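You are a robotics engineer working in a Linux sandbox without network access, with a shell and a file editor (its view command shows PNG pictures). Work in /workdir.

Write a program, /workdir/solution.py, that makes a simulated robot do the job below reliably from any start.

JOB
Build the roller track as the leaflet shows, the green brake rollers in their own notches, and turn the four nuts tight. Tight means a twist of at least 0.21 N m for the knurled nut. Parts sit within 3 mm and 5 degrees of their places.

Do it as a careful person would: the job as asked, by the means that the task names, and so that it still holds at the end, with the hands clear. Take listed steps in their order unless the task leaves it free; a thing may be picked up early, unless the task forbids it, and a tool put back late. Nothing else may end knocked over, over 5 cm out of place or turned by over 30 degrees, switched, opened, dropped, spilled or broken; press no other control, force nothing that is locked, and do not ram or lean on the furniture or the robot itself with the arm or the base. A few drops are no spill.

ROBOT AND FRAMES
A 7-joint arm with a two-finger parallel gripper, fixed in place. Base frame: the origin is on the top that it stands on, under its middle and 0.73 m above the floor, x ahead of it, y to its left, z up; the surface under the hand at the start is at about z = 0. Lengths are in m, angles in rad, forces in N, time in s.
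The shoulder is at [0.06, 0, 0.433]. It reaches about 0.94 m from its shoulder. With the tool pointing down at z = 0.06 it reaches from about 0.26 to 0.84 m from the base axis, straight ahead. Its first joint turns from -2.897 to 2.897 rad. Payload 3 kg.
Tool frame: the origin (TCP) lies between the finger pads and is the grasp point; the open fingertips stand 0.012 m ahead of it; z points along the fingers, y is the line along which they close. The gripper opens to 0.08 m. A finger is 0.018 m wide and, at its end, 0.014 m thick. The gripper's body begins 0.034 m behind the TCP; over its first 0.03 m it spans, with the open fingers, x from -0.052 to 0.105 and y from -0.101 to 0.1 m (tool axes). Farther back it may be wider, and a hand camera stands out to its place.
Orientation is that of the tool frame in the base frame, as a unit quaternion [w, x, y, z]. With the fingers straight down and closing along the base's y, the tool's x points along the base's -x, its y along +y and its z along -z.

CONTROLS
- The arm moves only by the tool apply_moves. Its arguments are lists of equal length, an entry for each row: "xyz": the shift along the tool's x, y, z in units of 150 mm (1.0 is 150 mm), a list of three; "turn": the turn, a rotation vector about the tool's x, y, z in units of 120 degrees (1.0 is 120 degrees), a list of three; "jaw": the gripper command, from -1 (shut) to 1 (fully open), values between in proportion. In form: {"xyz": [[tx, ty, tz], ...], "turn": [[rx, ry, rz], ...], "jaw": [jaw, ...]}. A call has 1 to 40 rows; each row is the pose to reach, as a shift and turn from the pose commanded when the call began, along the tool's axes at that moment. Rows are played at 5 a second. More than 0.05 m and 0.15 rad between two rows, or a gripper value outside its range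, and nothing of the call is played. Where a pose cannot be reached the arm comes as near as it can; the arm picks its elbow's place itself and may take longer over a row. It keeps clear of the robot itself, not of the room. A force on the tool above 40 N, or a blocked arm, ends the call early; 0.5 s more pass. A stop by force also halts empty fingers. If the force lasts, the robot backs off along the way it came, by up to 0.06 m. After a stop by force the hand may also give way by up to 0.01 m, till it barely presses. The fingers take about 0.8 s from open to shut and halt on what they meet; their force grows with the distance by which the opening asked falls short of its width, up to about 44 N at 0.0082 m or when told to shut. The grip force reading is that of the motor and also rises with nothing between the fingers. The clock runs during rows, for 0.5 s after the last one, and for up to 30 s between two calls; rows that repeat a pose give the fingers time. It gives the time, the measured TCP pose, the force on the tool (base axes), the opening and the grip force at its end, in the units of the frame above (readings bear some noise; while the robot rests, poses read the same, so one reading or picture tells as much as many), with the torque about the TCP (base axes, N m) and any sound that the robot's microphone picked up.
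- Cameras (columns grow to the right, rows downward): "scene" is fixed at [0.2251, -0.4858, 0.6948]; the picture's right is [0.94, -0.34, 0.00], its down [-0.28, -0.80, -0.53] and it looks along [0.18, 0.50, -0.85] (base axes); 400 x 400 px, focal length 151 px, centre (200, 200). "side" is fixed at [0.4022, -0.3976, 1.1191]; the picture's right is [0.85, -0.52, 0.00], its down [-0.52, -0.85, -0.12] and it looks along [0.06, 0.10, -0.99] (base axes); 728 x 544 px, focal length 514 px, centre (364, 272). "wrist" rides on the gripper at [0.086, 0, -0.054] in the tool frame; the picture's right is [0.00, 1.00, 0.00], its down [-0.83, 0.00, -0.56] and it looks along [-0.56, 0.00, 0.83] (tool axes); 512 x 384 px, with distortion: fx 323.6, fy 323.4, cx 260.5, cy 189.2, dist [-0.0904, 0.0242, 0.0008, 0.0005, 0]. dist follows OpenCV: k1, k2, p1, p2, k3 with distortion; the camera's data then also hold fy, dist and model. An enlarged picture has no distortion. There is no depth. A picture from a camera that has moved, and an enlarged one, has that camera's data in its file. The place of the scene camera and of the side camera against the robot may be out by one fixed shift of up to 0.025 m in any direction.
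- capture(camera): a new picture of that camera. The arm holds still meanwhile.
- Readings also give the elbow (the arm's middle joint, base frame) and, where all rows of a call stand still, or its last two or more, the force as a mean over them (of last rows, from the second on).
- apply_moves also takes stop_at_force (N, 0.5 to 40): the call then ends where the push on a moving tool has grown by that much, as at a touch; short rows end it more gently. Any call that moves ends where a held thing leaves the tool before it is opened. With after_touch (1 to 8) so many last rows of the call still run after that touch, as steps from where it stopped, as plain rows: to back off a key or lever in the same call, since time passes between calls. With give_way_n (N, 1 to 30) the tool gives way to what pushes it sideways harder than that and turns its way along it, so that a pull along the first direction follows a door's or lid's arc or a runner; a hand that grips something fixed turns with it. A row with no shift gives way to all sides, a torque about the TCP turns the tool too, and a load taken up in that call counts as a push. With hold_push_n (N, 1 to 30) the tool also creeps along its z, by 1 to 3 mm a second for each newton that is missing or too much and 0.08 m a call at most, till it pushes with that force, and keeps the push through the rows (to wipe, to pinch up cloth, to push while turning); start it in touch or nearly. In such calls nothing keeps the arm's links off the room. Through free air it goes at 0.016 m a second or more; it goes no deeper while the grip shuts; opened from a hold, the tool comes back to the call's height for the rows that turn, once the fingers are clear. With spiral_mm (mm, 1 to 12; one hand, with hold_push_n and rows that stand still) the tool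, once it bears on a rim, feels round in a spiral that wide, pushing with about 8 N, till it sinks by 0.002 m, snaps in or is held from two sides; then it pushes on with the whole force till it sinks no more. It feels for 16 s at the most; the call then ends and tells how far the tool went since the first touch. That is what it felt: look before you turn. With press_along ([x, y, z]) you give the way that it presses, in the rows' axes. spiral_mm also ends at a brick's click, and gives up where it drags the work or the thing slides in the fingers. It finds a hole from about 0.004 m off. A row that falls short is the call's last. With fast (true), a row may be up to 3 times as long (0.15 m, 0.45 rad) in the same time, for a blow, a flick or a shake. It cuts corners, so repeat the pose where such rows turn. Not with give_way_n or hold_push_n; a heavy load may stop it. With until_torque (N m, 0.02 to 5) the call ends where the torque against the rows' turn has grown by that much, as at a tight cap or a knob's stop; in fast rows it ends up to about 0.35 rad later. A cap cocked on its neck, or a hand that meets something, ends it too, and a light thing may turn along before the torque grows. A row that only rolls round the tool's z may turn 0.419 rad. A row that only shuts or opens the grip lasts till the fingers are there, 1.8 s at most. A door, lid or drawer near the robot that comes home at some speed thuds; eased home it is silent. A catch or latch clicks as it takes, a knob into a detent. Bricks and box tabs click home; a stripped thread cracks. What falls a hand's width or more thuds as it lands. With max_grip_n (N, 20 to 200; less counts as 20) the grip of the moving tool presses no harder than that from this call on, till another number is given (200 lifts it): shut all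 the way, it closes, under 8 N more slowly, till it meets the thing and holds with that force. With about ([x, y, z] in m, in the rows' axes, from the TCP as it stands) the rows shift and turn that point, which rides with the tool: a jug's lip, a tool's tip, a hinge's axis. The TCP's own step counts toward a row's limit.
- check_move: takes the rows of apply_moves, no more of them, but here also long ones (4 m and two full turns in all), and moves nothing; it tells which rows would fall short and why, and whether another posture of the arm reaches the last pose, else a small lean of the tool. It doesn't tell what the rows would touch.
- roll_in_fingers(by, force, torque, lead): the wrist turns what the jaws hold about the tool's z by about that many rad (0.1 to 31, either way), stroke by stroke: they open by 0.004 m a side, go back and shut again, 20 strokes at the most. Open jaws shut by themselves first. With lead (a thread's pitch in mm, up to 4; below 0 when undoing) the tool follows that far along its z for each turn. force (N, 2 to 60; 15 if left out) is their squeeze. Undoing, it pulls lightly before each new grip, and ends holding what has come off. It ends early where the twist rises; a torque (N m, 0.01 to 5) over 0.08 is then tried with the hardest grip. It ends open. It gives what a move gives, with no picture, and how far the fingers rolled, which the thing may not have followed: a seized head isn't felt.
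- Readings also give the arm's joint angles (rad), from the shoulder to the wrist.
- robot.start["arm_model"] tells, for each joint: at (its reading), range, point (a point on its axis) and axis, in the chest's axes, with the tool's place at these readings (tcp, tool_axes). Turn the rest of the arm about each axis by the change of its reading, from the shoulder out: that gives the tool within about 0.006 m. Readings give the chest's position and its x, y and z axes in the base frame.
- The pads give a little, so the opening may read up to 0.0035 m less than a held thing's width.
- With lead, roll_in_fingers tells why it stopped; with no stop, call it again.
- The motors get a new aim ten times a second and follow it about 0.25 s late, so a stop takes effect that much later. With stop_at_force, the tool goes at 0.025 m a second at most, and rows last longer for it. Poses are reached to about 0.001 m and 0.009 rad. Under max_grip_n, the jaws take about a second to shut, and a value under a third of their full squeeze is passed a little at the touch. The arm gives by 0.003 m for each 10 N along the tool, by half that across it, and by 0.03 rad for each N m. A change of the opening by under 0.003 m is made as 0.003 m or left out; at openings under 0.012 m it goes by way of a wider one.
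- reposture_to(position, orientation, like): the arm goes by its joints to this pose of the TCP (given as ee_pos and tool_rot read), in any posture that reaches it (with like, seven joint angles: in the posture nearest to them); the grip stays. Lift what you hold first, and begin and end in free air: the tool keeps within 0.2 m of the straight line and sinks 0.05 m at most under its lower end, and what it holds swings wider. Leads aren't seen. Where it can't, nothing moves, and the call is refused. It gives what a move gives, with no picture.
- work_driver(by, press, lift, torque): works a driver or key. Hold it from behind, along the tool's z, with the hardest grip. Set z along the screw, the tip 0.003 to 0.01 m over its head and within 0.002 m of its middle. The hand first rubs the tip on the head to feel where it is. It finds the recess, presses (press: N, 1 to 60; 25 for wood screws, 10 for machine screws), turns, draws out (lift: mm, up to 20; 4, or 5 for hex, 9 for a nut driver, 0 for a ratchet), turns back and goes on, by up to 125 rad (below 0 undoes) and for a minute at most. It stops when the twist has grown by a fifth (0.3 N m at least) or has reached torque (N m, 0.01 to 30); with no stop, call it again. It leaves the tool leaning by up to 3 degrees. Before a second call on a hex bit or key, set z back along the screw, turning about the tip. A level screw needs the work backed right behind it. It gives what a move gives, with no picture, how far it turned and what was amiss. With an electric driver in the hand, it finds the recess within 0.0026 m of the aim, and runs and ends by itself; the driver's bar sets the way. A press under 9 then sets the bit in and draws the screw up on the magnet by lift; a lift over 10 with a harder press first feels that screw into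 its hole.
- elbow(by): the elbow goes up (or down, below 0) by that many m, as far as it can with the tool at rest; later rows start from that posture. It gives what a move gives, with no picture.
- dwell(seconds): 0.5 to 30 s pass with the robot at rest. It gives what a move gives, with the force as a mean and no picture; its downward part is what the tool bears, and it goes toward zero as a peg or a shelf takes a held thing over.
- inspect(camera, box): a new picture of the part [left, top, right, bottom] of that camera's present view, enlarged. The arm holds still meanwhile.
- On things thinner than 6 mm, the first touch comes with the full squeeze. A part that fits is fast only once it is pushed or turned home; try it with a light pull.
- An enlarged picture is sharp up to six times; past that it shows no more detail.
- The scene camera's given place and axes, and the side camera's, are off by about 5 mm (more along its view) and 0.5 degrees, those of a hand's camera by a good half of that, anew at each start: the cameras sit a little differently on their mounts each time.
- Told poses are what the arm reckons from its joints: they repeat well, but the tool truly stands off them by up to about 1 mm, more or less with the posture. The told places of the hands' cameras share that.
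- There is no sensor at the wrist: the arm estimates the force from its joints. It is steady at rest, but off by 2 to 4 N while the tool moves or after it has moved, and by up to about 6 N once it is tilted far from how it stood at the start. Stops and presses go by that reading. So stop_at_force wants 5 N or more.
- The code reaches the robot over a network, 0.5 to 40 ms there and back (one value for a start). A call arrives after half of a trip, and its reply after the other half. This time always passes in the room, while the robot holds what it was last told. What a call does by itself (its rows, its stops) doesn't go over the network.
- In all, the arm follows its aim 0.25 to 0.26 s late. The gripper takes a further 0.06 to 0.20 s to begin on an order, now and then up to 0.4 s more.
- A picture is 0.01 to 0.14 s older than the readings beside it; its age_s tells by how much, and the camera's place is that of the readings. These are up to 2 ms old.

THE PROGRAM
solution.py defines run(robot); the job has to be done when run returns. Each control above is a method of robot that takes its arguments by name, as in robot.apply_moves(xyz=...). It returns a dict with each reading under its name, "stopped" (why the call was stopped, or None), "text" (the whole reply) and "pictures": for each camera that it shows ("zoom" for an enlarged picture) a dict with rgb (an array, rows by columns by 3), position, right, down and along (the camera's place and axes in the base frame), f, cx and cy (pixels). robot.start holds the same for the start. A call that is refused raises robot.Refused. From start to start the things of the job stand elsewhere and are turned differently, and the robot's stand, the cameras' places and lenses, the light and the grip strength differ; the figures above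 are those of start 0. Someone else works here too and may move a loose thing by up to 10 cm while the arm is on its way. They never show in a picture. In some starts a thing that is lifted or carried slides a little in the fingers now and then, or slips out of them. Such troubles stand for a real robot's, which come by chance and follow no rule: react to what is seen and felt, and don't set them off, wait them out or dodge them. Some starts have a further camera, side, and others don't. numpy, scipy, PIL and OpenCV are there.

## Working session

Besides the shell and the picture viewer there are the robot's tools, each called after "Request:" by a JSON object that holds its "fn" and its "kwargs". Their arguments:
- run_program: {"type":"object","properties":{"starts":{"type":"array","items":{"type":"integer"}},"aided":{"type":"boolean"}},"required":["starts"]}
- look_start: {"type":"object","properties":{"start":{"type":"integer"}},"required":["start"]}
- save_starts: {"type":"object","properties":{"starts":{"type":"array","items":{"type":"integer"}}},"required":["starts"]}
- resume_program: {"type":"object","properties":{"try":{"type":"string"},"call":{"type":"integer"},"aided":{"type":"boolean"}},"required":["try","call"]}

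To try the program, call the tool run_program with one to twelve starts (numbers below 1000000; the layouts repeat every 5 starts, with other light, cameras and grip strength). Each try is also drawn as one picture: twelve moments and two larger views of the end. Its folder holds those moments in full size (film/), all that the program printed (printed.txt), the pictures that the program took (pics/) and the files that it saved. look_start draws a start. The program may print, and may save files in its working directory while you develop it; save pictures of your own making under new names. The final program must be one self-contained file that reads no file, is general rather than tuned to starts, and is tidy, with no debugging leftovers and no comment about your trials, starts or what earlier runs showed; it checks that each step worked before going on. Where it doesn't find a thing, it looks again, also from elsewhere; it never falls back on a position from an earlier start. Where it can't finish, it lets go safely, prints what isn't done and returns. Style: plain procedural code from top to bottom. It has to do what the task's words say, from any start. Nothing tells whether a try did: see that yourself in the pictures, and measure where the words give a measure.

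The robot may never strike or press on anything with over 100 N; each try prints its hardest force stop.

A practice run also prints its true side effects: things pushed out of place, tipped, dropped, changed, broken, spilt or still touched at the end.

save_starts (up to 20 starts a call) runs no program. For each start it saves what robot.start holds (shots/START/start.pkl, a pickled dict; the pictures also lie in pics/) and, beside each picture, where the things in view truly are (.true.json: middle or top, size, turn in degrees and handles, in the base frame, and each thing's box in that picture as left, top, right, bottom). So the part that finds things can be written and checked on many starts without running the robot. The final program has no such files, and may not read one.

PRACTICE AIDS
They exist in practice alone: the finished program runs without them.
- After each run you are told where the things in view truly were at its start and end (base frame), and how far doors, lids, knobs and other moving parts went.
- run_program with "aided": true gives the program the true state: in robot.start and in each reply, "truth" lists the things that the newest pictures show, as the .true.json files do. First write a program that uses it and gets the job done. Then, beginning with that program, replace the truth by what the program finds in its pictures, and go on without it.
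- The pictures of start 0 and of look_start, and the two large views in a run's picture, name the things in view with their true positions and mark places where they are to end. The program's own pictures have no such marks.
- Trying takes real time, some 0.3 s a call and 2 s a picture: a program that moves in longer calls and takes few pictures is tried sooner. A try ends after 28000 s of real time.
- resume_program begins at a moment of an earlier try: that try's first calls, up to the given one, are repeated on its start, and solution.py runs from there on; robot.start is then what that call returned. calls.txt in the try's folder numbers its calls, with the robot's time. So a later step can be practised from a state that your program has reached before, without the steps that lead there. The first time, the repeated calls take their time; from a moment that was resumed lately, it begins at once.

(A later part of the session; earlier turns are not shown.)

```bash
cd /workdir; wc -l dev/p*.py; cat dev/p1_geo.py
```

```text
  236 dev/p1_geo.py
  480 dev/p2_see.py
  163 dev/p3_move.py
  514 dev/p4_job.py
 1393 total
"""Builds the roller track of the leaflet: rollers and end stop, then the rails, then the nuts.

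Things are found by fitting simple solid models to the edges in the hand camera's pictures.
Poses are 4 x 4 matrices in the base frame; lengths are in m and angles in rad.
"""
import contextlib
import itertools

import cv2
import numpy as np
from scipy.spatial.transform import Rotation

inv = np.linalg.inv
norm = np.linalg.norm
QUARTER = np.pi / 2


# ---------------------------------------------------------------- geometry

def pose(place=(0, 0, 0), turn=(0, 0, 0)):
    T = np.eye(4)
    T[:3, :3] = cv2.Rodrigues(np.array(turn, float))[0]
    T[:3, 3] = place
    return T


def level(place, yaw=0.0):
    return pose(place, (0, 0, yaw))


def raised(T, height):
    return pose((0, 0, height)) @ T


def backed(tool, by):
    return tool @ pose((0, 0, -by))


def apply(T, points):
    return np.asarray(points, float) @ T[:3, :3].T + T[:3, 3]


def difference(A, B):
    """The shift and the turn that lead from A to B, in A's axes."""
    D = inv(A) @ B
    return D[:3, 3], Rotation.from_matrix(D[:3, :3]).as_rotvec()


def distance(A, B):
    return norm(A[:3, 3] - B[:3, 3])


def heading(T):
    return np.arctan2(T[1, 0], T[0, 0])


def between(a, b):
    """The pose midway between two points, with its x toward the second."""
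    x, y, z = b - a
    return level((a + b) / 2, np.arctan2(y, x)) @ pose(turn=(0, -np.arctan2(z, np.hypot(x, y)), 0))


def both_ways(*amounts):
    return [0] + [sign * amount for amount in amounts for sign in (1, -1)]


def box(x, y, z, bevel=0.0):
    """The corners of a box with the given extents."""
    corners = np.array(list(itertools.product(x, y, z)), float)
    if not bevel:
        return corners
    inward = np.sign(corners.mean(0) - corners) * bevel
    return np.vstack([corners + inward * keep for keep in 1 - np.eye(3)])


def drum(rings, axis):
    """The corners of a round solid, given as (radius, place along the axis) pairs."""
    a = np.linspace(0, 2 * np.pi, 48, endpoint=False)
    corners = [np.c_[r * np.cos(a), r * np.sin(a), np.full(len(a), at)] for r, at in rings]
    return np.roll(np.vstack(corners), axis + 1, axis=1)


def dots(solids, spacing):
    """Points spread through these boxes."""
    points = []
    for solid in solids:
        axes = [np.linspace(a, b, 2 + int((b - a) / spacing)) for a, b in zip(solid.min(0), solid.max(0))]
        points.append(np.array(list(itertools.product(*axes))))
    return np.vstack(points)


def blocks(T, solids, is_round=False, margin=0.0):
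    """Solids as obstacles, boxes or else cylinders along x: for each, the way into its axes and half its size."""
    way = inv(T)
    return [(pose(-(s.min(0) + s.max(0)) / 2) @ way, np.ptp(s, axis=0) / 2 + margin, is_round) for s in solids]


def among(obstacles, points):
    """These points in the axes of each obstacle, with the obstacles' half sizes and whether they are round."""
    way, half, is_round = (np.array(column) for column in zip(*obstacles))
    return points @ way[:, :3, :3].transpose(0, 2, 1) + way[:, None, :3, 3], half[:, None], is_round


def gaps(points, obstacles):
    """The distance from each obstacle to each of these points; below zero inside it."""
    local, half, is_round = among(obstacles, points)
    out = np.abs(local) - half
    out[is_round, :, 1] = norm(local[is_round, :, 1:], axis=2) - half[is_round, :, 1]
    out[is_round, :, 2] = -1
    return norm(np.maximum(out, 0), axis=2) + np.minimum(out.max(2), 0)


def clearance(points, obstacles):
    return gaps(points, obstacles).min()


def near(T, obstacles, within):
    return list(itertools.compress(obstacles, gaps(T[None, :3, 3], obstacles)[:, 0] < within)) if obstacles else []


def hidden(eye, points, obstacles):
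    """Tells which points lie behind an obstacle."""
    local, half, is_round = among(obstacles, np.vstack([eye, points]))
    start = local[:, :1]
    ray = local[:, 1:] - start + 1e-12
    a, b = (-half - start) / ray, (half - start) / ray
    enter = np.maximum(np.minimum(a, b).max(2), 0)
    leave = np.minimum(np.maximum(a, b).min(2), 1 - 0.002 / norm(ray, axis=2))
    start, ray = start[..., 1:], ray[..., 1:]
    nearest = start + ray * np.clip(-(start * ray).sum(2) / (ray * ray).sum(2), enter, leave)[..., None]
    return ((enter < leave) & (~is_round[:, None] | (norm(nearest, axis=2) < half[..., 1]))).any(0)


# ---------------------------------------------------------------- the kit

SIDES = (-1, 1)
DARK = (-0.35, -0.35, -0.35)
WALL_TOP = 0.045
STUD_TOP = 0.0752
STUDS = list(itertools.product((-0.186, 0.186), (-0.081, 0.081)))
NOTCHES = 0.1337 - 0.04187 * np.arange(8)  # counted from the end stop's slot
SLOT = 0.1637
THREAD = 0.007  # how far a nut runs down its stud
PITCH = 0.001
TIGHT = 0.21
SWING = 0.9  # how far the hand may turn either way over a stud, with the leaflet behind it

# A part's origin is its middle; x runs along it and z is up. The fingers close along its y.
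#   tint:    weighs the logarithms of red, green and blue so that it outscores its surroundings
#   marks:   dark discs on it (holes, bearings), each with the way it faces
#   nest:    the piece of tray or holder that stands round it
#   rest:    the height of its middle as it is laid out
#   heights: the heights at which its ends may lie after a fall, and lies: the ways it may then be turned
#   rise:    where it is held, above its middle
#   entry:   how deep it goes into its seat, and drop: from how high above that it may be let go
#   play, stray, slide: how far a guess at its pose may be out: as laid out, after a fall, in the fingers
#   blur:    the least slide in the fingers that the camera can tell
FRAME = dict(
    name='frame', colour='blue', tint=(-1, 0, 1), size=(0.43, 0.19), marks=[],
    solids=[box((-0.2, 0.2), (s * 0.07, s * 0.0918), (0, WALL_TOP), 0.0003) for s in SIDES]
    + [box(x, (-0.075, 0.075), (0, 0.012), 0.0003) for x in ((-0.2, -0.176), (-0.022, 0.002), (0.176, 0.2))]
    + [box((s * 0.185, s * 0.222), (-0.0122, 0.0122), (0, 0.004), 0.0003) for s in SIDES])

STEEL = dict(
    name='steel roller', colour='grey', tint=None, size=(0.162, 0.026),
    solids=[drum([(r, s * x) for s in SIDES for r, x in ((0.013, 0.0635), (0.0115, 0.0665))], 0),
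            drum([(r, s * x) for s in SIDES for r, x in ((0.004, 0.08), (0.003, 0.081))], 0)],
    marks=[(drum([(0.011, s * 0.0665)], 0), (s, 0, 0)) for s in SIDES],
    nest=[box((s * 0.07, s * 0.089), (-0.023, 0.023), (-0.026, 0.004)) for s in SIDES]
    + [box((-0.07, 0.07), (-0.019, 0.019), (-0.026, -0.02))],
    rest=0.026, heights=(0.012, 0.036, 0.06), lies=[pose()], rise=0.004, entry=0.013, drop=0.005,
    play=(0.02, 0.02, 0.0045, 0, 0.025, 0.2), stray=(0.02, 0.02, 0.015, 0, 0.15, 0.2),
    slide=(0.005, 0.002, 0.005, 0, 0.1, 0.015), blur=0.0035)

GREEN = dict(STEEL, name='green roller', colour='green')

STOP = dict(
    name='end stop', colour='red', tint=(1, -1, 0), size=(0.163, 0.0075), marks=[],
    solids=[box((-0.0676, 0.0676), (-0.00375, 0.00375), (-0.033, 0.033), 0.0004),
            box((-0.0815, 0.0815), (-0.00375, 0.00375), (-0.033, -0.0036), 0.0004)],
    nest=[box((-0.055, 0.055), (-0.016, 0.016), (-0.038, -0.013))],
    rest=0.038, heights=(0.01, 0.035, 0.06), lies=[pose(turn=(roll, 0, 0)) for roll in both_ways(0.5, 1, QUARTER)],
    rise=0.026, entry=0.03, drop=0.015,
    play=(0.02, 0.02, 0.0015, 0.05, 0.01, 0.2), stray=(0.02, 0.02, 0.015, 0.25, 0.15, 0.2),
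    slide=(0.005, 0.001, 0.005, 0, 0.1, 0.01), blur=0.003)

RAIL = dict(
    name='rail', colour='yellow', tint=(1, 0, -1), size=(0.4, 0.02), nest=[],
    solids=[box((-0.2, 0.2), (-0.01, 0.01), (-0.009, 0.009), 0.0005)],
    marks=[(drum([(0.0036, 0.009)], 2) + (s * 0.186, 0, 0), (0, 0, 1)) for s in SIDES],
    rest=0.009, heights=(0.009, 0.032, 0.056, 0.08, 0.105), lies=[pose()],
    rise=0.0085, entry=0.0305, drop=0.004,
    play=(0.03, 0.02, 0.0006, 0, 0.0015, 0.2), stray=(0.03, 0.02, 0.015, 0.03, 0.1, 0.2),
    slide=(0, 0.001, 0.005, 0, 0.1, 0.01), blur=0.0)

NUT = dict(
    name='nut', colour='yellow', tint=(1, 0, -1), size=(0.028, 0.028), nest=[],
    solids=[drum([(0.0125, -0.0041), (0.0131, -0.0033), (0.0131, 0.0075), (0.0124, 0.0087)], 2),
            drum([(0.0091, -0.0083), (0.0091, 0)], 2)],
    marks=[(drum([(0.0033, 0.0087)], 2), (0, 0, 1)), (drum([(0.0033, -0.0083)], 2), (0, 0, -1))],
    rest=0.0087, heights=(0.011, 0.033, 0.055),
    lies=[pose(), pose(turn=(0, np.pi, 0))]
    + [level((0, 0, 0), k * np.pi / 4) @ pose(turn=(0, QUARTER, 0)) for k in range(8)],
    rise=0.007, entry=0.006, drop=0.003,
    play=(0.02, 0.02, 0.0006, 0, 0, 0), stray=(0.01, 0.01, 0.01, 0.25, 0.25, 0),
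    slide=(0.001, 0.001, 0.004, 0, 0.025, 0), blur=0.002)

BENCH_TOP = blocks(pose(), [box((-2, 2), (-2, 2), (-1, 0))])

# The robot: its shoulder and its stand, and its hand in the tool's axes.
SHOULDER = np.array([0.06, 0, 0.433])
STAND = blocks(pose(), [box((-0.21, 0.15), (-0.115, 0.115), (0, 0.1)), box((-0.22, 0.159), (-0.124, 0.124), (0.06, 0.105))])
CAMERA = pose((0.086, 0, -0.054), (0, -0.597, 0))
LENS_IN_CAMERA_AXES = np.array([0, -0.0408, -0.093])
HAND = np.vstack([dots([box((-0.021, 0.021), (-0.101, 0.101), (-0.06, -0.034)),
                        box((-0.031, 0.031), (-0.101, 0.101), (-0.1, -0.06)),
                        box((-0.052, -0.02), (-0.017, 0.017), (-0.09, -0.041))], 0.012),
                  apply(CAMERA, dots([box((-0.0125, 0.0125), (-0.012, 0.012), (-0.025, 0))], 0.008))])
DOWN = np.diag([-1.0, 1.0, -1.0, 1.0])
YAWS = (-1.85, 1.9)  # the ways the hand can face all over the bench, given its last joint's range


def finger_solids(opening):
    half = opening / 2
    return ([box((-0.009, 0.009), (s * half, s * (half + 0.014)), (-0.01, 0.012)) for s in SIDES]
            + [box((-0.011, 0.011), (s * (half + 0.002), s * (half + y)), (-0.034, z))
               for s in SIDES for y, z in ((0.02, -0.008), (0.028, -0.016))])


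def is_roller(part):
    return part is STEEL or part is GREEN


# What the robot knows at present: its last readings, the cameras' corrections, the things seen.
now = dict(jaw=1.0, mount=np.eye(4), white={}, held=None, loose=[], placed=[], nests=[])
```

```bash
cd /workdir; cat dev/p2_see.py
```

```text
# ---------------------------------------------------------------- seeing

def as_view(shot, camera):
    u, _, vt = np.linalg.svd(np.c_[shot['right'], shot['down'], shot['along']])
    told = np.eye(4)
    told[:3, :3] = u @ vt
    told[:3, 3] = shot['position']
    if camera == 'wrist':
        told[:3, 3] = now['tool'][:3, 3] + told[:3, :3] @ LENS_IN_CAMERA_AXES
    rgb = cv2.GaussianBlur(shot['rgb'].astype(np.float32), (0, 0), 0.6)
    tone = np.log(cv2.GaussianBlur(rgb, (0, 0), 0.6) + 3)
    white = now['white'].setdefault(camera, np.median(tone.reshape(-1, 3), 0))
    fingers = blocks(now['tool'], finger_solids(now['width']), margin=0.002)
    return dict(rgb=rgb, tone=tone - white, told=told, camera=told @ now['mount'] if camera == 'wrist' else told,
                f=shot['f'], centre=np.array([shot['cx'], shot['cy']]) - 0.5, fingers=fingers)


def look(robot, camera='wrist', window=None):
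    """An undistorted picture of the camera's whole view, or of a window of it."""
    height, width = now['shapes'][camera]
    reply = robot.inspect(camera=camera, box=window or [0, 0, width, height])
    return as_view(reply['pictures']['zoom'], camera)


def look_closer(robot, view, uv):
    """An enlarged picture round these pixels of a whole view of the hand camera."""
    height, width = now['shapes']['wrist']
    size = np.array([width, height])
    half = size / 2 * np.clip(1.5 * (np.ptp(uv, axis=0) / size).max(), 1 / 6, 1)
    middle = view['centre'] + 1.04 * ((uv.min(0) + uv.max(0)) / 2 - view['centre'])
    middle = np.clip(middle, half, size - half)
    return look(robot, window=[int(v) for v in (*(middle - half), *(middle + half))])


def pixels(view, in_camera):
    return view['f'] * in_camera[..., :2] / in_camera[..., 2:] + view['centre']


def project(view, points):
    return pixels(view, apply(inv(view['camera']), points))


def on_plane(view, uv, height):
    """Where the lines of sight through these pixels meet a level plane."""
    rays = np.c_[(uv - view['centre']) / view['f'], np.ones(len(uv))] @ view['camera'][:3, :3].T
    eye = view['camera'][:3, 3]
    return eye + rays * ((height - eye[2]) / np.minimum(rays[:, 2], -1e-3))[:, None]


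def sample(image, uv, mode=cv2.INTER_LINEAR):
    uv = uv.astype(np.float32)
    return cv2.remap(image, uv[..., 0], uv[..., 1], mode, borderMode=cv2.BORDER_REPLICATE)


def coloured(tone, colour):
    red, blue = tone[..., 0] - tone[..., 1], tone[..., 2] - tone[..., 1]
    if colour == 'blue':
        return (blue - red > 0.4) & (blue > 0.15)
    if colour == 'yellow':
        return (blue < -0.62) & (red > 0) & (red < 0.6)
    if colour == 'red':
        return (red > 0.7) & (blue > -0.4)
    if colour == 'green':
        return (red < -0.4) & (blue < -0.1)
    return (np.abs(red) < 0.17) & (np.abs(blue) < 0.2)


def silhouette(view, to_camera, solid):
    """The corners of a convex solid's outline, in its own axes and in the picture."""
    depth = apply(to_camera, solid)[:, 2] - 0.015
    front = depth > 0
    if not front.any():
        return None
    if not front.all():
        a, b = solid[front][:, None], solid[~front][None]
        share = depth[front][:, None] / (depth[front][:, None] - depth[~front][None])
        solid = np.vstack([solid[front], (a + (b - a) * share[..., None]).reshape(-1, 3)])
    uv = pixels(view, apply(to_camera, solid))
    order = cv2.convexHull(uv.astype(np.float32), returnPoints=False)[:, 0]
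    return solid[order], uv[order]


def cover(view, T, solids):
    """The pixels that these solids fill."""
    mask = np.zeros(view['rgb'].shape[:2], np.uint8)
    for solid in solids:
        hull = silhouette(view, inv(view['camera']) @ T, solid)
        if hull is not None:
            cv2.fillConvexPoly(mask, np.round(hull[1] * 8).astype(np.int32), 1, shift=3)
    return mask


def outline(view, T, solid):
    """Points evenly spread on a solid's outline: in its axes, in the picture, and the way outward."""
    to_camera = inv(view['camera']) @ T
    hull = silhouette(view, to_camera, solid)
    if hull is None:
        return np.zeros((0, 3)), np.zeros((0, 2)), np.zeros((0, 2))
    corners, uv = (np.vstack([h, h[:1]]) for h in hull)
    depth = apply(to_camera, corners)[:, 2]
    run = np.r_[0, np.cumsum(norm(np.diff(uv, axis=0), axis=1))]
    spacing = np.clip(run[-1] / 30, 2, 5)
    at = np.arange(spacing / 2, run[-1], spacing)
    k = np.searchsorted(run, at) - 1
    t = (at - run[k]) / (run[k + 1] - run[k])
    t = t * depth[k] / (t * depth[k] + (1 - t) * depth[k + 1])
    points = corners[k] + (corners[k + 1] - corners[k]) * t[:, None]
    along = uv[k + 1] - uv[k]
    along /= norm(along, axis=1, keepdims=True)
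    return points, pixels(view, apply(to_camera, points)), along[:, ::-1] * (1, -1)


def nearest_edges(view, uv, outward, tint, reach):
    """Searches across an outline for a step in colour; gives its offset and whether there is one."""
    steps = np.arange(-reach - 5, reach + 6)
    line = uv[:, None] + outward[:, None] * steps[None, :, None]
    along = outward[:, None, ::-1] * (1, -1)
    profile = np.mean([sample(view['rgb'], line + along * by) for by in (-1.5, 0, 1.5)], 0)
    tone = np.log(profile + 6)
    step = (tone[:, 3:-7] + tone[:, 4:-6] - tone[:, 6:-4] - tone[:, 7:-3]) / 2
    if tint is None:
        slope = (tone[:, :-10] - tone[:, 3:-7] + tone[:, 7:-3] - tone[:, 10:]) / 2
        shade = np.maximum(np.abs(step.mean(2)) - np.abs(slope.mean(2)), 0)
        strength = np.minimum(0.7 * shade, 0.3) + 1.6 * norm(step - step.mean(2, keepdims=True), axis=2)
    else:
        strength = step @ np.array(tint, float)
    best = np.argmax(strength * (1 - 0.4 * (steps[5:-5] / reach) ** 2), 1)
    rows = np.arange(len(best))
    window = profile[rows[:, None], best[:, None] + np.arange(11)]
    inner, outer = window[:, 1:3].mean(1), window[:, 8:10].mean(1)
    inside = np.einsum('nkc,nc->n', window[:, 3:8] - outer[:, None], inner - outer)
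    inside = inside / (((inner - outer) ** 2).sum(1) + 1e-6) - 2.5
    found = strength[rows, best] > (0.07 if tint is None else 0.15)
    return steps[5:-5][best] + np.where(np.abs(inside) < 1.5, inside, 0), found


def edges(view, part, T, reach, obstacles):
    """Pairs the points of a part's outline that should show with the edges found near them."""
    eye = apply(inv(T), view['camera'][:3, 3])
    height, width = view['rgb'].shape[:2]
    filled = cover(view, T, part['solids'])
    marks = [mark for mark, facing in part['marks'] if (eye - mark[0]) @ facing > 0.2 * norm(eye - mark[0])]
    pairs = [(np.zeros((0, 3)), np.zeros((0, 2)), np.zeros((0, 2)), np.zeros(0, bool))]
    for solid, is_mark in [(s, False) for s in part['solids']] + [(m, True) for m in marks]:
        points, uv, outward = outline(view, T, solid)
        shown = (uv > 6).all(1) & (uv < (width - 7, height - 7)).all(1)
        shown &= ~hidden(view['camera'][:3, 3], apply(T, points), view['fingers'] + obstacles)
        if shown.any() and not is_mark:
            along = outward[:, ::-1] * (1, -1)
            beside = np.stack([uv + outward * a + along * b for a in (2.5, 5) for b in (-2, 0, 2)], 1)
            shown &= ~sample(filled, beside, cv2.INTER_NEAREST).any(1)
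        if shown.any():
            points, uv, outward = points[shown], uv[shown], outward[shown]
            offset, found = nearest_edges(view, uv, outward, DARK if is_mark else part['tint'], reach)
            pairs.append((points, uv + outward * offset[:, None], outward, found))
    return [np.concatenate(column) for column in zip(*pairs)]


def misfit(view, T, pairs):
    points, uv, outward, found = pairs
    return np.where(found, ((project(view, apply(T, points)) - uv) * outward).sum(1), 1e3)


def solve(residuals, x, play, scales):
    """Robust least squares over several views; play tells how far from zero each unknown may lie."""
    free = np.flatnonzero(play)
    prior = 1 / np.asarray(play, float)[free] ** 2
    scale = np.concatenate([np.full(len(r), s) for r, s in zip(residuals(x), scales)])
    x = x.copy()
    for _ in range(4):
        r = np.concatenate(residuals(x))
        J = np.stack([np.concatenate(residuals(x + 1e-6 * np.eye(len(x))[k])) - r for k in free], 1) / 1e-6
        weight = 0.25 / (1 + (r / scale) ** 2) ** 2
        x[free] -= np.linalg.solve(J.T @ (J * weight[:, None]) + np.diag(prior), J.T @ (weight * r) + prior * x[free])
    return x


def fit(views, part, guess, play, obstacles=(), slack=0.015):
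    """The pose near the guess at which a part's outline lies on the edges, and how well it does.

    Besides the pose, each view may show the part a little too thick or thin. The agreement is the
    share of the outline that is matched, with the part's ends counting double.
    """
    x = np.zeros(6 + len(views))
    scales = [view['f'] / distance(guess, view['camera']) for view in views]
    for share in (1, 0.6, 0.3, 0, 0):
        reaches = [int(np.clip(share * slack * scale, 3, 40)) for scale in scales]
        T = guess @ pose(x[:3], x[3:6])
        pairs = [edges(view, part, T, reach, list(obstacles)) for view, reach in zip(views, reaches)]
        if np.median([found.sum() for *_, found in pairs]) < 12:
            return guess, 0.0

        def residuals(x):
            T = guess @ pose(x[:3], x[3:6])
            return [misfit(v, T, p) + swell for v, p, swell in zip(views, pairs, x[6:])]

        x = solve(residuals, x, list(play) + [0.5] * len(views), [reach / 2 for reach in reaches])
    agreement = []
    for r, (points, *_), scale in zip(residuals(x), pairs, scales):
        matched = np.abs(r) < max(1.2, 0.0006 * scale)
        at_end = np.abs(points[:, 0]) > 0.39 * part['size'][0]
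        shares = [matched[some].mean() for some, least in ((at_end, 8), (at_end | ~at_end, 0)) if some.sum() > least]
        agreement.append(np.mean(shares or 0))
    return guess @ pose(x[:3], x[3:6]), np.mean(agreement)


def calibrate(views, frame):
    """Finds the hand camera's true mounting together with the frame's pose."""
    play = [0.02, 0.02, 0, 0, 0, 0.1] + [0.004] * 3 + [0.006] * 3 + [0.5]
    x = np.zeros(13)
    for reach in (16, 10, 6, 4, 3):
        pairs = [edges(view, FRAME, frame @ pose(x[:3], x[3:6]), reach, []) for view in views]

        def residuals(x):
            T, mount = frame @ pose(x[:3], x[3:6]), pose(x[6:9], x[9:12])
            return [misfit(dict(v, camera=v['told'] @ mount), T, p) + x[12] for v, p in zip(views, pairs)]

        x = solve(residuals, x, play, [reach / 2] * len(views))
        now['mount'] = pose(x[6:9], x[9:12])
        for view in views:
            view['camera'] = view['told'] @ now['mount']
    return frame @ pose(x[:3], x[3:6]), np.mean(np.abs(np.concatenate(residuals(x))) < 1.2)


def blobs(mask, least):
    """The outlines of a mask's patches, as pixels."""
    contours, _ = cv2.findContours(mask.astype(np.uint8), cv2.RETR_EXTERNAL, cv2.CHAIN_APPROX_NONE)
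    return [c[:, 0].astype(float) for c in contours if cv2.contourArea(c) >= least]


def guesses_by_colour(view, part, masked, height):
    """The ends of the patches that have a part's colour and about its size; a rail may show in pieces."""
    mask = cv2.morphologyEx((coloured(view['tone'], part['colour']) & ~masked).astype(np.uint8),
                            cv2.MORPH_CLOSE, np.ones((3, 3), np.uint8))
    length, width = part['size']
    patches = [on_plane(view, uv, height) for uv in sorted(blobs(mask, 25), key=len, reverse=True)]
    found = []
    while patches:
        patch = patches.pop(0)
        middle, sides, angle = cv2.minAreaRect(patch[:, :2].astype(np.float32))
        T = level((*middle, height), np.radians(angle) + (QUARTER if sides[0] < sides[1] else 0))
        if part is RAIL and max(sides) > 0.08:
            in_line = [(np.abs(apply(inv(T), other)[:, :2]) < (length - max(sides) / 2, 0.025)).all() for other in patches]
            patch = np.vstack([patch, *itertools.compress(patches, in_line)])
            patches = [other for other, joined in zip(patches, in_line) if not joined]
        along = apply(inv(T), patch)[:, 0]
        if 0.5 * length < np.ptp(along) < 1.3 * length + 0.02 and 0.5 * width < min(sides) < width + 0.45 * length + 0.01:
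            found.append(apply(T, [(along.min(), 0, 0), (along.max(), 0, 0)]))
    return found


def guesses_by_edges(view, part, masked, height):
    """The ends of what may be rollers: pairs of parallel edges with the right colour between them."""
    cell, n = 0.0015, 321
    centre = on_plane(view, view['centre'][None], height)[0]
    grid = (np.stack(np.meshgrid(np.arange(n), np.arange(n)), -1) - n // 2) * cell + centre[:2]
    in_camera = apply(inv(view['camera']), np.dstack([grid, np.full((n, n), height)]))
    in_camera[..., 2] = np.maximum(in_camera[..., 2], 1e-3)
    uv = pixels(view, in_camera)
    shown = (uv > 0).all(2) & (uv < view['rgb'].shape[1::-1]).all(2)
    tone = sample(view['tone'], uv)
    own = coloured(tone, part['colour']) & shown & (sample(masked.astype(np.uint8), uv, cv2.INTER_NEAREST) == 0)
    tone = tone - 0.6 * tone.mean(2, keepdims=True)
    gx, gy = (cv2.Sobel(tone, cv2.CV_32F, *axis) / 4 * shown[..., None] for axis in ((1, 0), (0, 1)))
    xx, xy, yy = (gx * gx).sum(2), (gx * gy).sum(2), (gy * gy).sum(2)
    best, best_yaw = np.zeros((n, n), np.float32), np.zeros((n, n))
    for degrees in range(0, 180, 3):
        c, s = np.cos(np.radians(degrees)), np.sin(np.radians(degrees))
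        along = np.sqrt(np.abs(c * c * xx + 2 * c * s * xy + s * s * yy))
        across = np.sqrt(np.abs(s * s * xx - 2 * c * s * xy + c * c * yy))
        maps = np.dstack([np.clip(across - 2 * along, 0, 0.1) * 10, np.clip(along, 0, 0.15) / 0.15, own])
        turn = cv2.getRotationMatrix2D((n // 2, n // 2), degrees, 1)
        side, end, body = cv2.split(cv2.warpAffine(maps.astype(np.float32), turn, (n, n)))
        side = cv2.dilate(cv2.blur(side, (75, 1)), np.ones((3, 1), np.uint8))
        tips = cv2.dilate(cv2.blur(end, (1, 13)), np.ones((1, 9), np.uint8))
        score = np.minimum(np.roll(side, 9, 0), np.roll(side, -9, 0)) * cv2.blur(body, (81, 11)) ** 2
        score *= (0.3 + (np.roll(tips, 44, 1) + np.roll(tips, -44, 1)) / 2) * (1 - cv2.blur(end, (75, 9)))
        score = cv2.warpAffine(score, turn, (n, n), flags=cv2.WARP_INVERSE_MAP | cv2.INTER_LINEAR)
        best_yaw[score > best] = np.radians(degrees)
        best = np.maximum(best, score)
    found = []
    while best.max() > 0.1 and len(found) < 16:
        at = np.unravel_index(best.argmax(), best.shape)
        T = level((*grid[at], height), best_yaw[at])
        best[(np.abs((grid - grid[at]) @ T[:2, :2]) < (0.09, 0.014)).all(2)] = 0
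        eye = apply(inv(T), view['camera'][:3, 3])
        parallax = 0.011 * eye[0] / norm(eye[1:])  # the side that shows is nearer than the axis
        found.append(ends(part, T @ pose((parallax, 0, 0))))
    return found


def guesses(view, part, height, known):
    """The ends of all that may be a part of this kind at about this height, but for the known things."""
    masked = cover(view, now['tool'], finger_solids(now['width']))
    for kind, T in known:
        if kind['colour'] == part['colour'] and not is_roller(kind):
            masked |= cover(view, T, kind['solids'])
    masked = cv2.dilate(masked, np.ones((5, 5), np.uint8)) > 0
    found = (guesses_by_edges if is_roller(part) else guesses_by_colour)(view, part, masked, height)
    return [guess for guess in found if not coincides(view, part, between(*guess), known, 0.008)]


def coincides(view, part, T, things, within):
    """Tells whether a part at this pose would show where one of these things of its shape does."""
    uv = project(view, ends(part, T))
    return any(kind['size'] == part['size'] and overlap(part, between(*on_plane(view, uv, U[2, 3])), U, within)
               for kind, U in things)


def lies(view, part, guess):
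    """The poses, at any height and slant, in which a part would show where the guess does."""
    for heights in itertools.product(part['heights'], repeat=2):
        if np.ptp(heights) < 0.4 * part['size'][0]:
            T = between(*on_plane(view, project(view, guess), np.array(heights)))
            yield from (T @ lie for lie in part['lies'])


def bench():
    """Axes on the bench under the frame's middle: x along the frame, y toward the leaflet behind it."""
    return level((*now['frame'][:2, 3], 0), now['ahead'] - QUARTER)


def leaflet():
    """The room that is left to the leaflet, which leans back."""
    return blocks(bench() @ pose((0, 0.125, 0), (-0.49, 0, 0)), [box((-0.33, 0.33), (0, 0.2), (0, 0.31))])


def obstacles(part=None, T=None):
    """All that is known to stand on the bench, but for this loose part."""
    things = now['placed'] + [(kind, U) for kind, U in now['loose'] if kind is not part or not overlap(part, T, U)]
    studs = [box((x - 0.004, x + 0.004), (y - 0.004, y + 0.004), (0, STUD_TOP)) for x, y in STUDS]
    found = blocks(now['frame'], FRAME['solids'] + studs) + leaflet()
    for kind, U in things:
        found += blocks(U, kind['solids'], is_roller(kind))
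    for kind, U in now['nests'] + now['loose']:
        if at_rest(kind, U):
            found += blocks(level((*U[:2, 3], kind['rest']), heading(U)), kind['nest'])
    return found


def at_rest(part, T):
    """Tells whether a part lies level, at the height at which it was laid out."""
    return abs(T[2, 3] - part['rest']) < 0.0045 and abs(T[2, 0]) < 0.04 and T[2, 2] > 0.99


def gleam(view, T):
    """How much brighter than both of its flanks the brightest line along a roller is."""
    eye = apply(inv(T), view['camera'][:3, 3])
    across = np.array([0, -eye[2], eye[1]]) / norm(eye[1:])
    points = np.linspace(-0.055, 0.055, 23)[:, None, None] * (1, 0, 0) + np.linspace(-0.0115, 0.0115, 13)[:, None] * across
    profile = np.median(sample(view['tone'], project(view, apply(T, points))).mean(2), 0)
    peak = profile.argmax()
    return profile[peak] - max(profile[:peak + 1].min(), profile[peak:].min())


def supported(part, T):
    """The pose shifted up and aside till the part is out of the bench and the things that it lies on."""
    around = obstacles(part, T) + BENCH_TOP
    core = np.linspace(-0.3, 0.3, 9)[:, None] * (part['size'][0], 0, 0)
    nudges = [pose(apply(level((0, 0, 0), heading(T)), (0, aside, 0.0007))) for aside in both_ways(0.001)]
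    for _ in range(20):
        if clearance(apply(T, core), around) < np.ptp(part['solids'][0], axis=0).min() / 2 - 0.0015:
            T = max((nudge @ T for nudge in nudges), key=lambda U: clearance(apply(U, core), around))
    return T


def believable(views, part, T):
    """Tells that a part at this pose is inside nothing else, that most of it shows, and that steel gleams."""
    around = obstacles(part, T)
    if distance(supported(part, T), T) > 0.008 or T[2, 3] > 0.1:
        return False
    if part is STEEL and max(gleam(view, T) for view in views) < 0.22:
        return False
    return any(len(edges(view, part, T, 3, around)[0]) > 0.55 * len(edges(view, part, T, 3, [])[0]) for view in views)


def best_fits(views, part, starts, play, least, known):
    """Fits a part from all these starts; gives the different poses that agree well enough, the best first."""
    fits = [fit(views, part, T, play, obstacles(part, T), 0.008) for T in starts]
    found = []
    for T, agreement in sorted(fits, key=lambda pair: -pair[1]):
        taken = known + [(part, U) for U in found]
        if agreement > least and not all(coincides(view, part, T, taken, 0.014) for view in views):
            found += [T] if believable(views, part, T) else []
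    return found


def detect(view, part):
    """The poses of the parts of a kind that lie as they were laid out."""
    starts = [between(*guess) for guess in guesses(view, part, part['rest'], now['placed'])]
    return best_fits([view], part, starts, part['play'], 0.5, now['placed'])


def detect_astray(views, part, hint, within, least):
    """The poses of the parts of a kind, not known as yet, that lie anyhow near a hint."""
    known = now['placed'] + now['loose']
    starts = [T for view in views for guess in guesses(view, part, hint[2, 3], known)
              if distance(between(*guess), hint) < within for T in lies(view, part, guess)]
    return [supported(part, T) for T in best_fits(views, part, starts, part['stray'], least, known)]


def in_sight(view, points):
    """Tells whether all these points are in the picture and clear of the fingers."""
    height, width = view['rgb'].shape[:2]
    uv = project(view, points)
    inside = (uv > 8).all() and (uv < (width - 8, height - 8)).all()
    ahead = (apply(inv(view['camera']), points)[:, 2] > 0).all()
    return inside and ahead and not hidden(view['camera'][:3, 3], points, view['fingers']).any()


def ends(part, T):
    return apply(T, [(s * part['size'][0] / 2, 0, 0) for s in SIDES])


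def take_stock(view, parts):
    """Brings the list of loose parts up to date with what a picture shows."""
    for part in parts:
        found = detect(view, part)
        whole = [T for T in found if in_sight(view, ends(part, T))]
        kept = [(kind, T) for kind, T in now['loose'] if kind is not part or not any(overlap(part, T, U) for U in whole)]
        cut = [T for T in found if not any(overlap(part, T, U) for U in whole + [U for kind, U in kept if kind is part])]
        now['loose'] = kept + [(part, T) for T in whole + (cut if part is not NUT else [])]


def overlap(part, A, B, within=0.018):
    """Tells whether two sightings of a kind of part are of the same one."""
    along, across, _ = np.abs(difference(level(A[:3, 3], heading(A)), B)[0])
    parallel = part is NUT or abs(np.sin(heading(A) - heading(B))) < 0.35
    return parallel and across < within and along < max(within, part['size'][0] / 2)


# ---------------------------------------------------------------- the leaflet

def read_drawing(view):
    """The green rollers' notches, if the picture's middle shows the track drawn from above."""
    tone = view['tone']
    masks = {colour: coloured(tone, colour) for colour in ('yellow', 'green', 'blue')}
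    masks['red'] = (tone[..., 0] - tone[..., 1] > 0.5) & (tone[..., 2] - tone[..., 1] > -0.35)
    ink = cv2.dilate(np.any(list(masks.values()), axis=0).astype(np.uint8), np.ones((9, 9), np.uint8))
    middle = np.array(ink.shape[::-1]) / 2
    patches = [uv for uv in blobs(ink, 5000) if cv2.pointPolygonTest(uv.astype(np.float32), tuple(middle), False) > 0]
    if not patches:
        return None
    drawing = cv2.fillPoly(np.zeros_like(ink), [patches[0].astype(np.int32)], 1) > 0
    rails, reds, greens = (sorted(blobs(masks[c] & drawing, 60), key=len)[::-1] for c in ('yellow', 'red', 'green'))
    if len(rails) < 2 or not reds or len(greens) < 2:
        return None
    hull = cv2.convexHull(np.vstack(rails).astype(np.float32))[:, 0]
    rectangle = cv2.boxPoints(cv2.minAreaRect(hull))
    corners = np.array([hull[np.argmin(norm(hull - corner, axis=1))] for corner in rectangle])
    if norm(corners[0] - corners[1]) < norm(corners[1] - corners[2]):
        corners = np.roll(corners, 1, axis=0)
    plan = cv2.getPerspectiveTransform(corners, np.float32([(-0.2, -0.091), (0.2, -0.091), (0.2, 0.091), (-0.2, 0.091)]))
    red, *greens = (cv2.perspectiveTransform(uv[None], plan)[0] for uv in reds[:1] + greens[:2])
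    places = np.array([(uv.min(0) + uv.max(0)) / 2 for uv in [red] + greens])
    places[:, 0] *= np.sign(places[0, 0])
    notches = [int(np.argmin(np.abs(NOTCHES - x))) for x in places[1:, 0]]
    errors = places - [(x, 0) for x in (SLOT, *NOTCHES[notches])]
    square = all(np.ptp(uv[:, 0]) < 0.036 and np.ptp(uv[:, 1]) > 0.11 for uv in greens)
    return sorted(notches) if square and np.abs(errors).max() < 0.009 and notches[0] != notches[1] else None


def ink(view):
    """The pixels that are clearly coloured, with the gaps between near ones closed."""
    tone = view['tone']
    strong = (np.ptp(tone, axis=2) > 0.33).astype(np.uint8)
    size = int(view['f'] / 80) | 1
    return cv2.morphologyEx(strong, cv2.MORPH_CLOSE, np.ones((size, size), np.uint8))


def drawings(view):
    """The outlines of the patches of print that may show the track, the most nearly oblong first."""
    found = []
    for uv in blobs(ink(view), 600):
        hull = cv2.convexHull(uv.astype(np.float32))
        short, long = sorted(cv2.minAreaRect(hull)[1])
        if 1.5 < long / short < 4 and long < 200:
            found.append((cv2.contourArea(hull) / (short * long), uv))
    return [uv for _, uv in sorted(found, key=lambda pair: -pair[0])]
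```

```bash
cd /workdir; cat dev/p3_move.py
```

```text
# ---------------------------------------------------------------- moving

def note(reply):
    w, x, y, z = reply['tool_rot']
    now['tool'] = pose(reply['ee_pos'], Rotation.from_quat([x, y, z, w]).as_rotvec())
    now['width'], now['reply'] = reply['width'], reply
    return reply


def hand(place, yaw, tilt=0.0):
    """The tool pointing down, its camera facing along yaw; tilt turns the camera further down."""
    return level(place, yaw) @ pose(turn=(0, tilt, 0)) @ DOWN


def facing(tool):
    return heading(tool @ DOWN)


def viewpoint(target, away, yaw, tilt=0.0):
    """The tool pose from which the camera has a target in the middle of its picture."""
    return hand(target - apply(hand((0, 0, 0), yaw, tilt) @ CAMERA, (0, 0, away)), yaw, tilt)


def from_wrist(tool):
    """How far the shoulder lies from the wrist joint: across the tool's axis, and back along it."""
    x, y, z = apply(inv(tool), SHOULDER)
    return np.hypot(x, y) - 0.088, -z - 0.207


def span(tool):
    """The distance from the shoulder to the wrist; the elbow's range allows 0.213 to 0.72."""
    return np.hypot(*from_wrist(tool))


def strain(tool):
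    """Grows as a pose, or the way down to it, nears the ends of the elbow's and the wrist's ranges."""
    bend = np.arctan2(*from_wrist(tool))
    return 20 * max(0.0, 0.232 - span(backed(tool, 0.035))) + 8 * max(0.0, 0.76 - bend)


def within_reach(tool):
    """The pose moved out or in, till the arm is neither folded nor stretched and the hand is off its base."""
    outward = (tool[:3, 3] - SHOULDER) * (1, 1, 0)
    outward /= norm(outward)
    for _ in range(100):
        if 0.228 < span(tool) < 0.705 and norm(apply(tool, HAND)[:, :2], axis=1).min() > 0.145:
            break
        tool = pose(outward * (0.003 if span(tool) < 0.6 else -0.003)) @ tool
    return tool


def rows_through(start, stations, step):
    rows = []
    for station in stations:
        shift, turn = difference(start, station)
        count = max(1, int(np.ceil(max(norm(shift) / step, norm(turn) / 0.135))))
        rows += [start @ pose(shift * k / count, turn * k / count) for k in range(1, count + 1)]
        start = station
    return rows


def as_rows(start, rows):
    steps = [difference(start, row) for row in rows]
    return dict(xyz=[(shift / 0.15).tolist() for shift, _ in steps],
                turn=[(turn / np.radians(120)).tolist() for _, turn in steps], jaw=[now['jaw']] * len(rows))


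def move(robot, *stations, step=0.04, **options):
    """Moves the tool on straight lines through these poses; tells why it stopped, if it did."""
    start = now['tool']
    rows = rows_through(start, stations, step)
    while rows:
        reply = note(robot.apply_moves(**as_rows(start, rows[:40]), **options))
        if reply['stopped']:
            break
        start, rows = rows[:40][-1], rows[40:]
    return reply['stopped']


def settle(robot, goal):
    """Corrects the tool's pose till it is as near to the goal as the arm can aim."""
    for attempt in range(5):
        shift, turn = difference(now['tool'], goal)
        ease = 1 + attempt / 8
        if norm(shift[:2]) < 0.0006 * ease and abs(shift[2]) < 0.0012 and np.abs(turn).max() < 0.005 * ease:
            break
        if move(robot, now['tool'] @ pose(shift, turn * (np.abs(turn) > 0.004)), step=0.02):
            return False
    return distance(now['tool'], goal) < 0.003


def clear_height():
    """The tool's height at which the fingers and what they hold pass over the work."""
    part = now['held'] and now['held']['part']
    below = part['rise'] - part['solids'][0][:, 2].min() if part else 0.012
    return 0.095 + below


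def over(tool):
    return raised(tool, max(0.0, clear_height() - tool[2, 3]))


def route(goal):
    """Up, across and down to the goal, round the places and the turns that the arm cannot reach."""
    stations = [over(now['tool']), over(goal), goal]
    yaws = [facing(station) for station in stations[:2]]
    if np.ptp(yaws) > 2.5:
        stations.insert(1, hand((now['tool'][:3, 3] + goal[:3, 3]) / 2, np.mean(yaws)))
        stations[1] = over(stations[1])
    return [within_reach(row) for row in rows_through(now['tool'], stations, 0.035)[:-1]] + [goal]


def travel(robot, goal):
    """Goes over the work to a pose; if the arm's posture bars the way, backs away from its base first."""
    carrying = now['held'] is not None
    for _ in range(3):
        move(robot, *route(goal))
        shift, turn = difference(now['tool'], goal)
        if norm(shift) < 0.006 and norm(turn) < 0.04:
            return True
        if carrying and not holding():
            return False
        outward = (now['tool'][:3, 3] - SHOULDER) * (1, 1, 0)
        move(robot, within_reach(over(pose(outward * (0.4 / norm(outward) - 1) / 2) @ now['tool'])))
    return False


def untwist(robot):
    """With the upper arm near upright the first and third joints can wind against each other; this unwinds them."""
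    reply = now['reply']
    first, second, third, *others = reply['joint angles']
    if abs(second) < 0.35 and abs(third) > 0.6:
        with contextlib.suppress(robot.Refused):
            like = [first + third, second * np.cos(third), 0, *others]
            note(robot.reposture_to(position=reply['ee_pos'], orientation=reply['tool_rot'], like=like))


def reachable(robot, *stations):
    rows = route(stations[0])
    rows = rows[:-3][::1 + len(rows) // 30] + rows[-3:] + list(stations[1:])
    return 'short' not in robot.check_move(**as_rows(now['tool'], rows))['text']


def jaw_for(opening):
    return float(np.clip(opening / 0.04 - 1, -1, 1))


def jaws(robot, opening):
    if jaw_for(opening) != now['jaw']:
        now['jaw'] = jaw_for(opening)
        move(robot, now['tool'])


def holding():
    """Tells from the opening whether the fingers still have the part."""
    return now['held'] is not None and -0.004 < now['width'] - now['held']['part']['size'][1] < 0.003


def lower(robot, height, step=0.001):
    """Lowers the tool gently till it touches or has reached a height."""
    return move(robot, raised(now['tool'], height - now['tool'][2, 3]), step=step, stop_at_force=9)
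```

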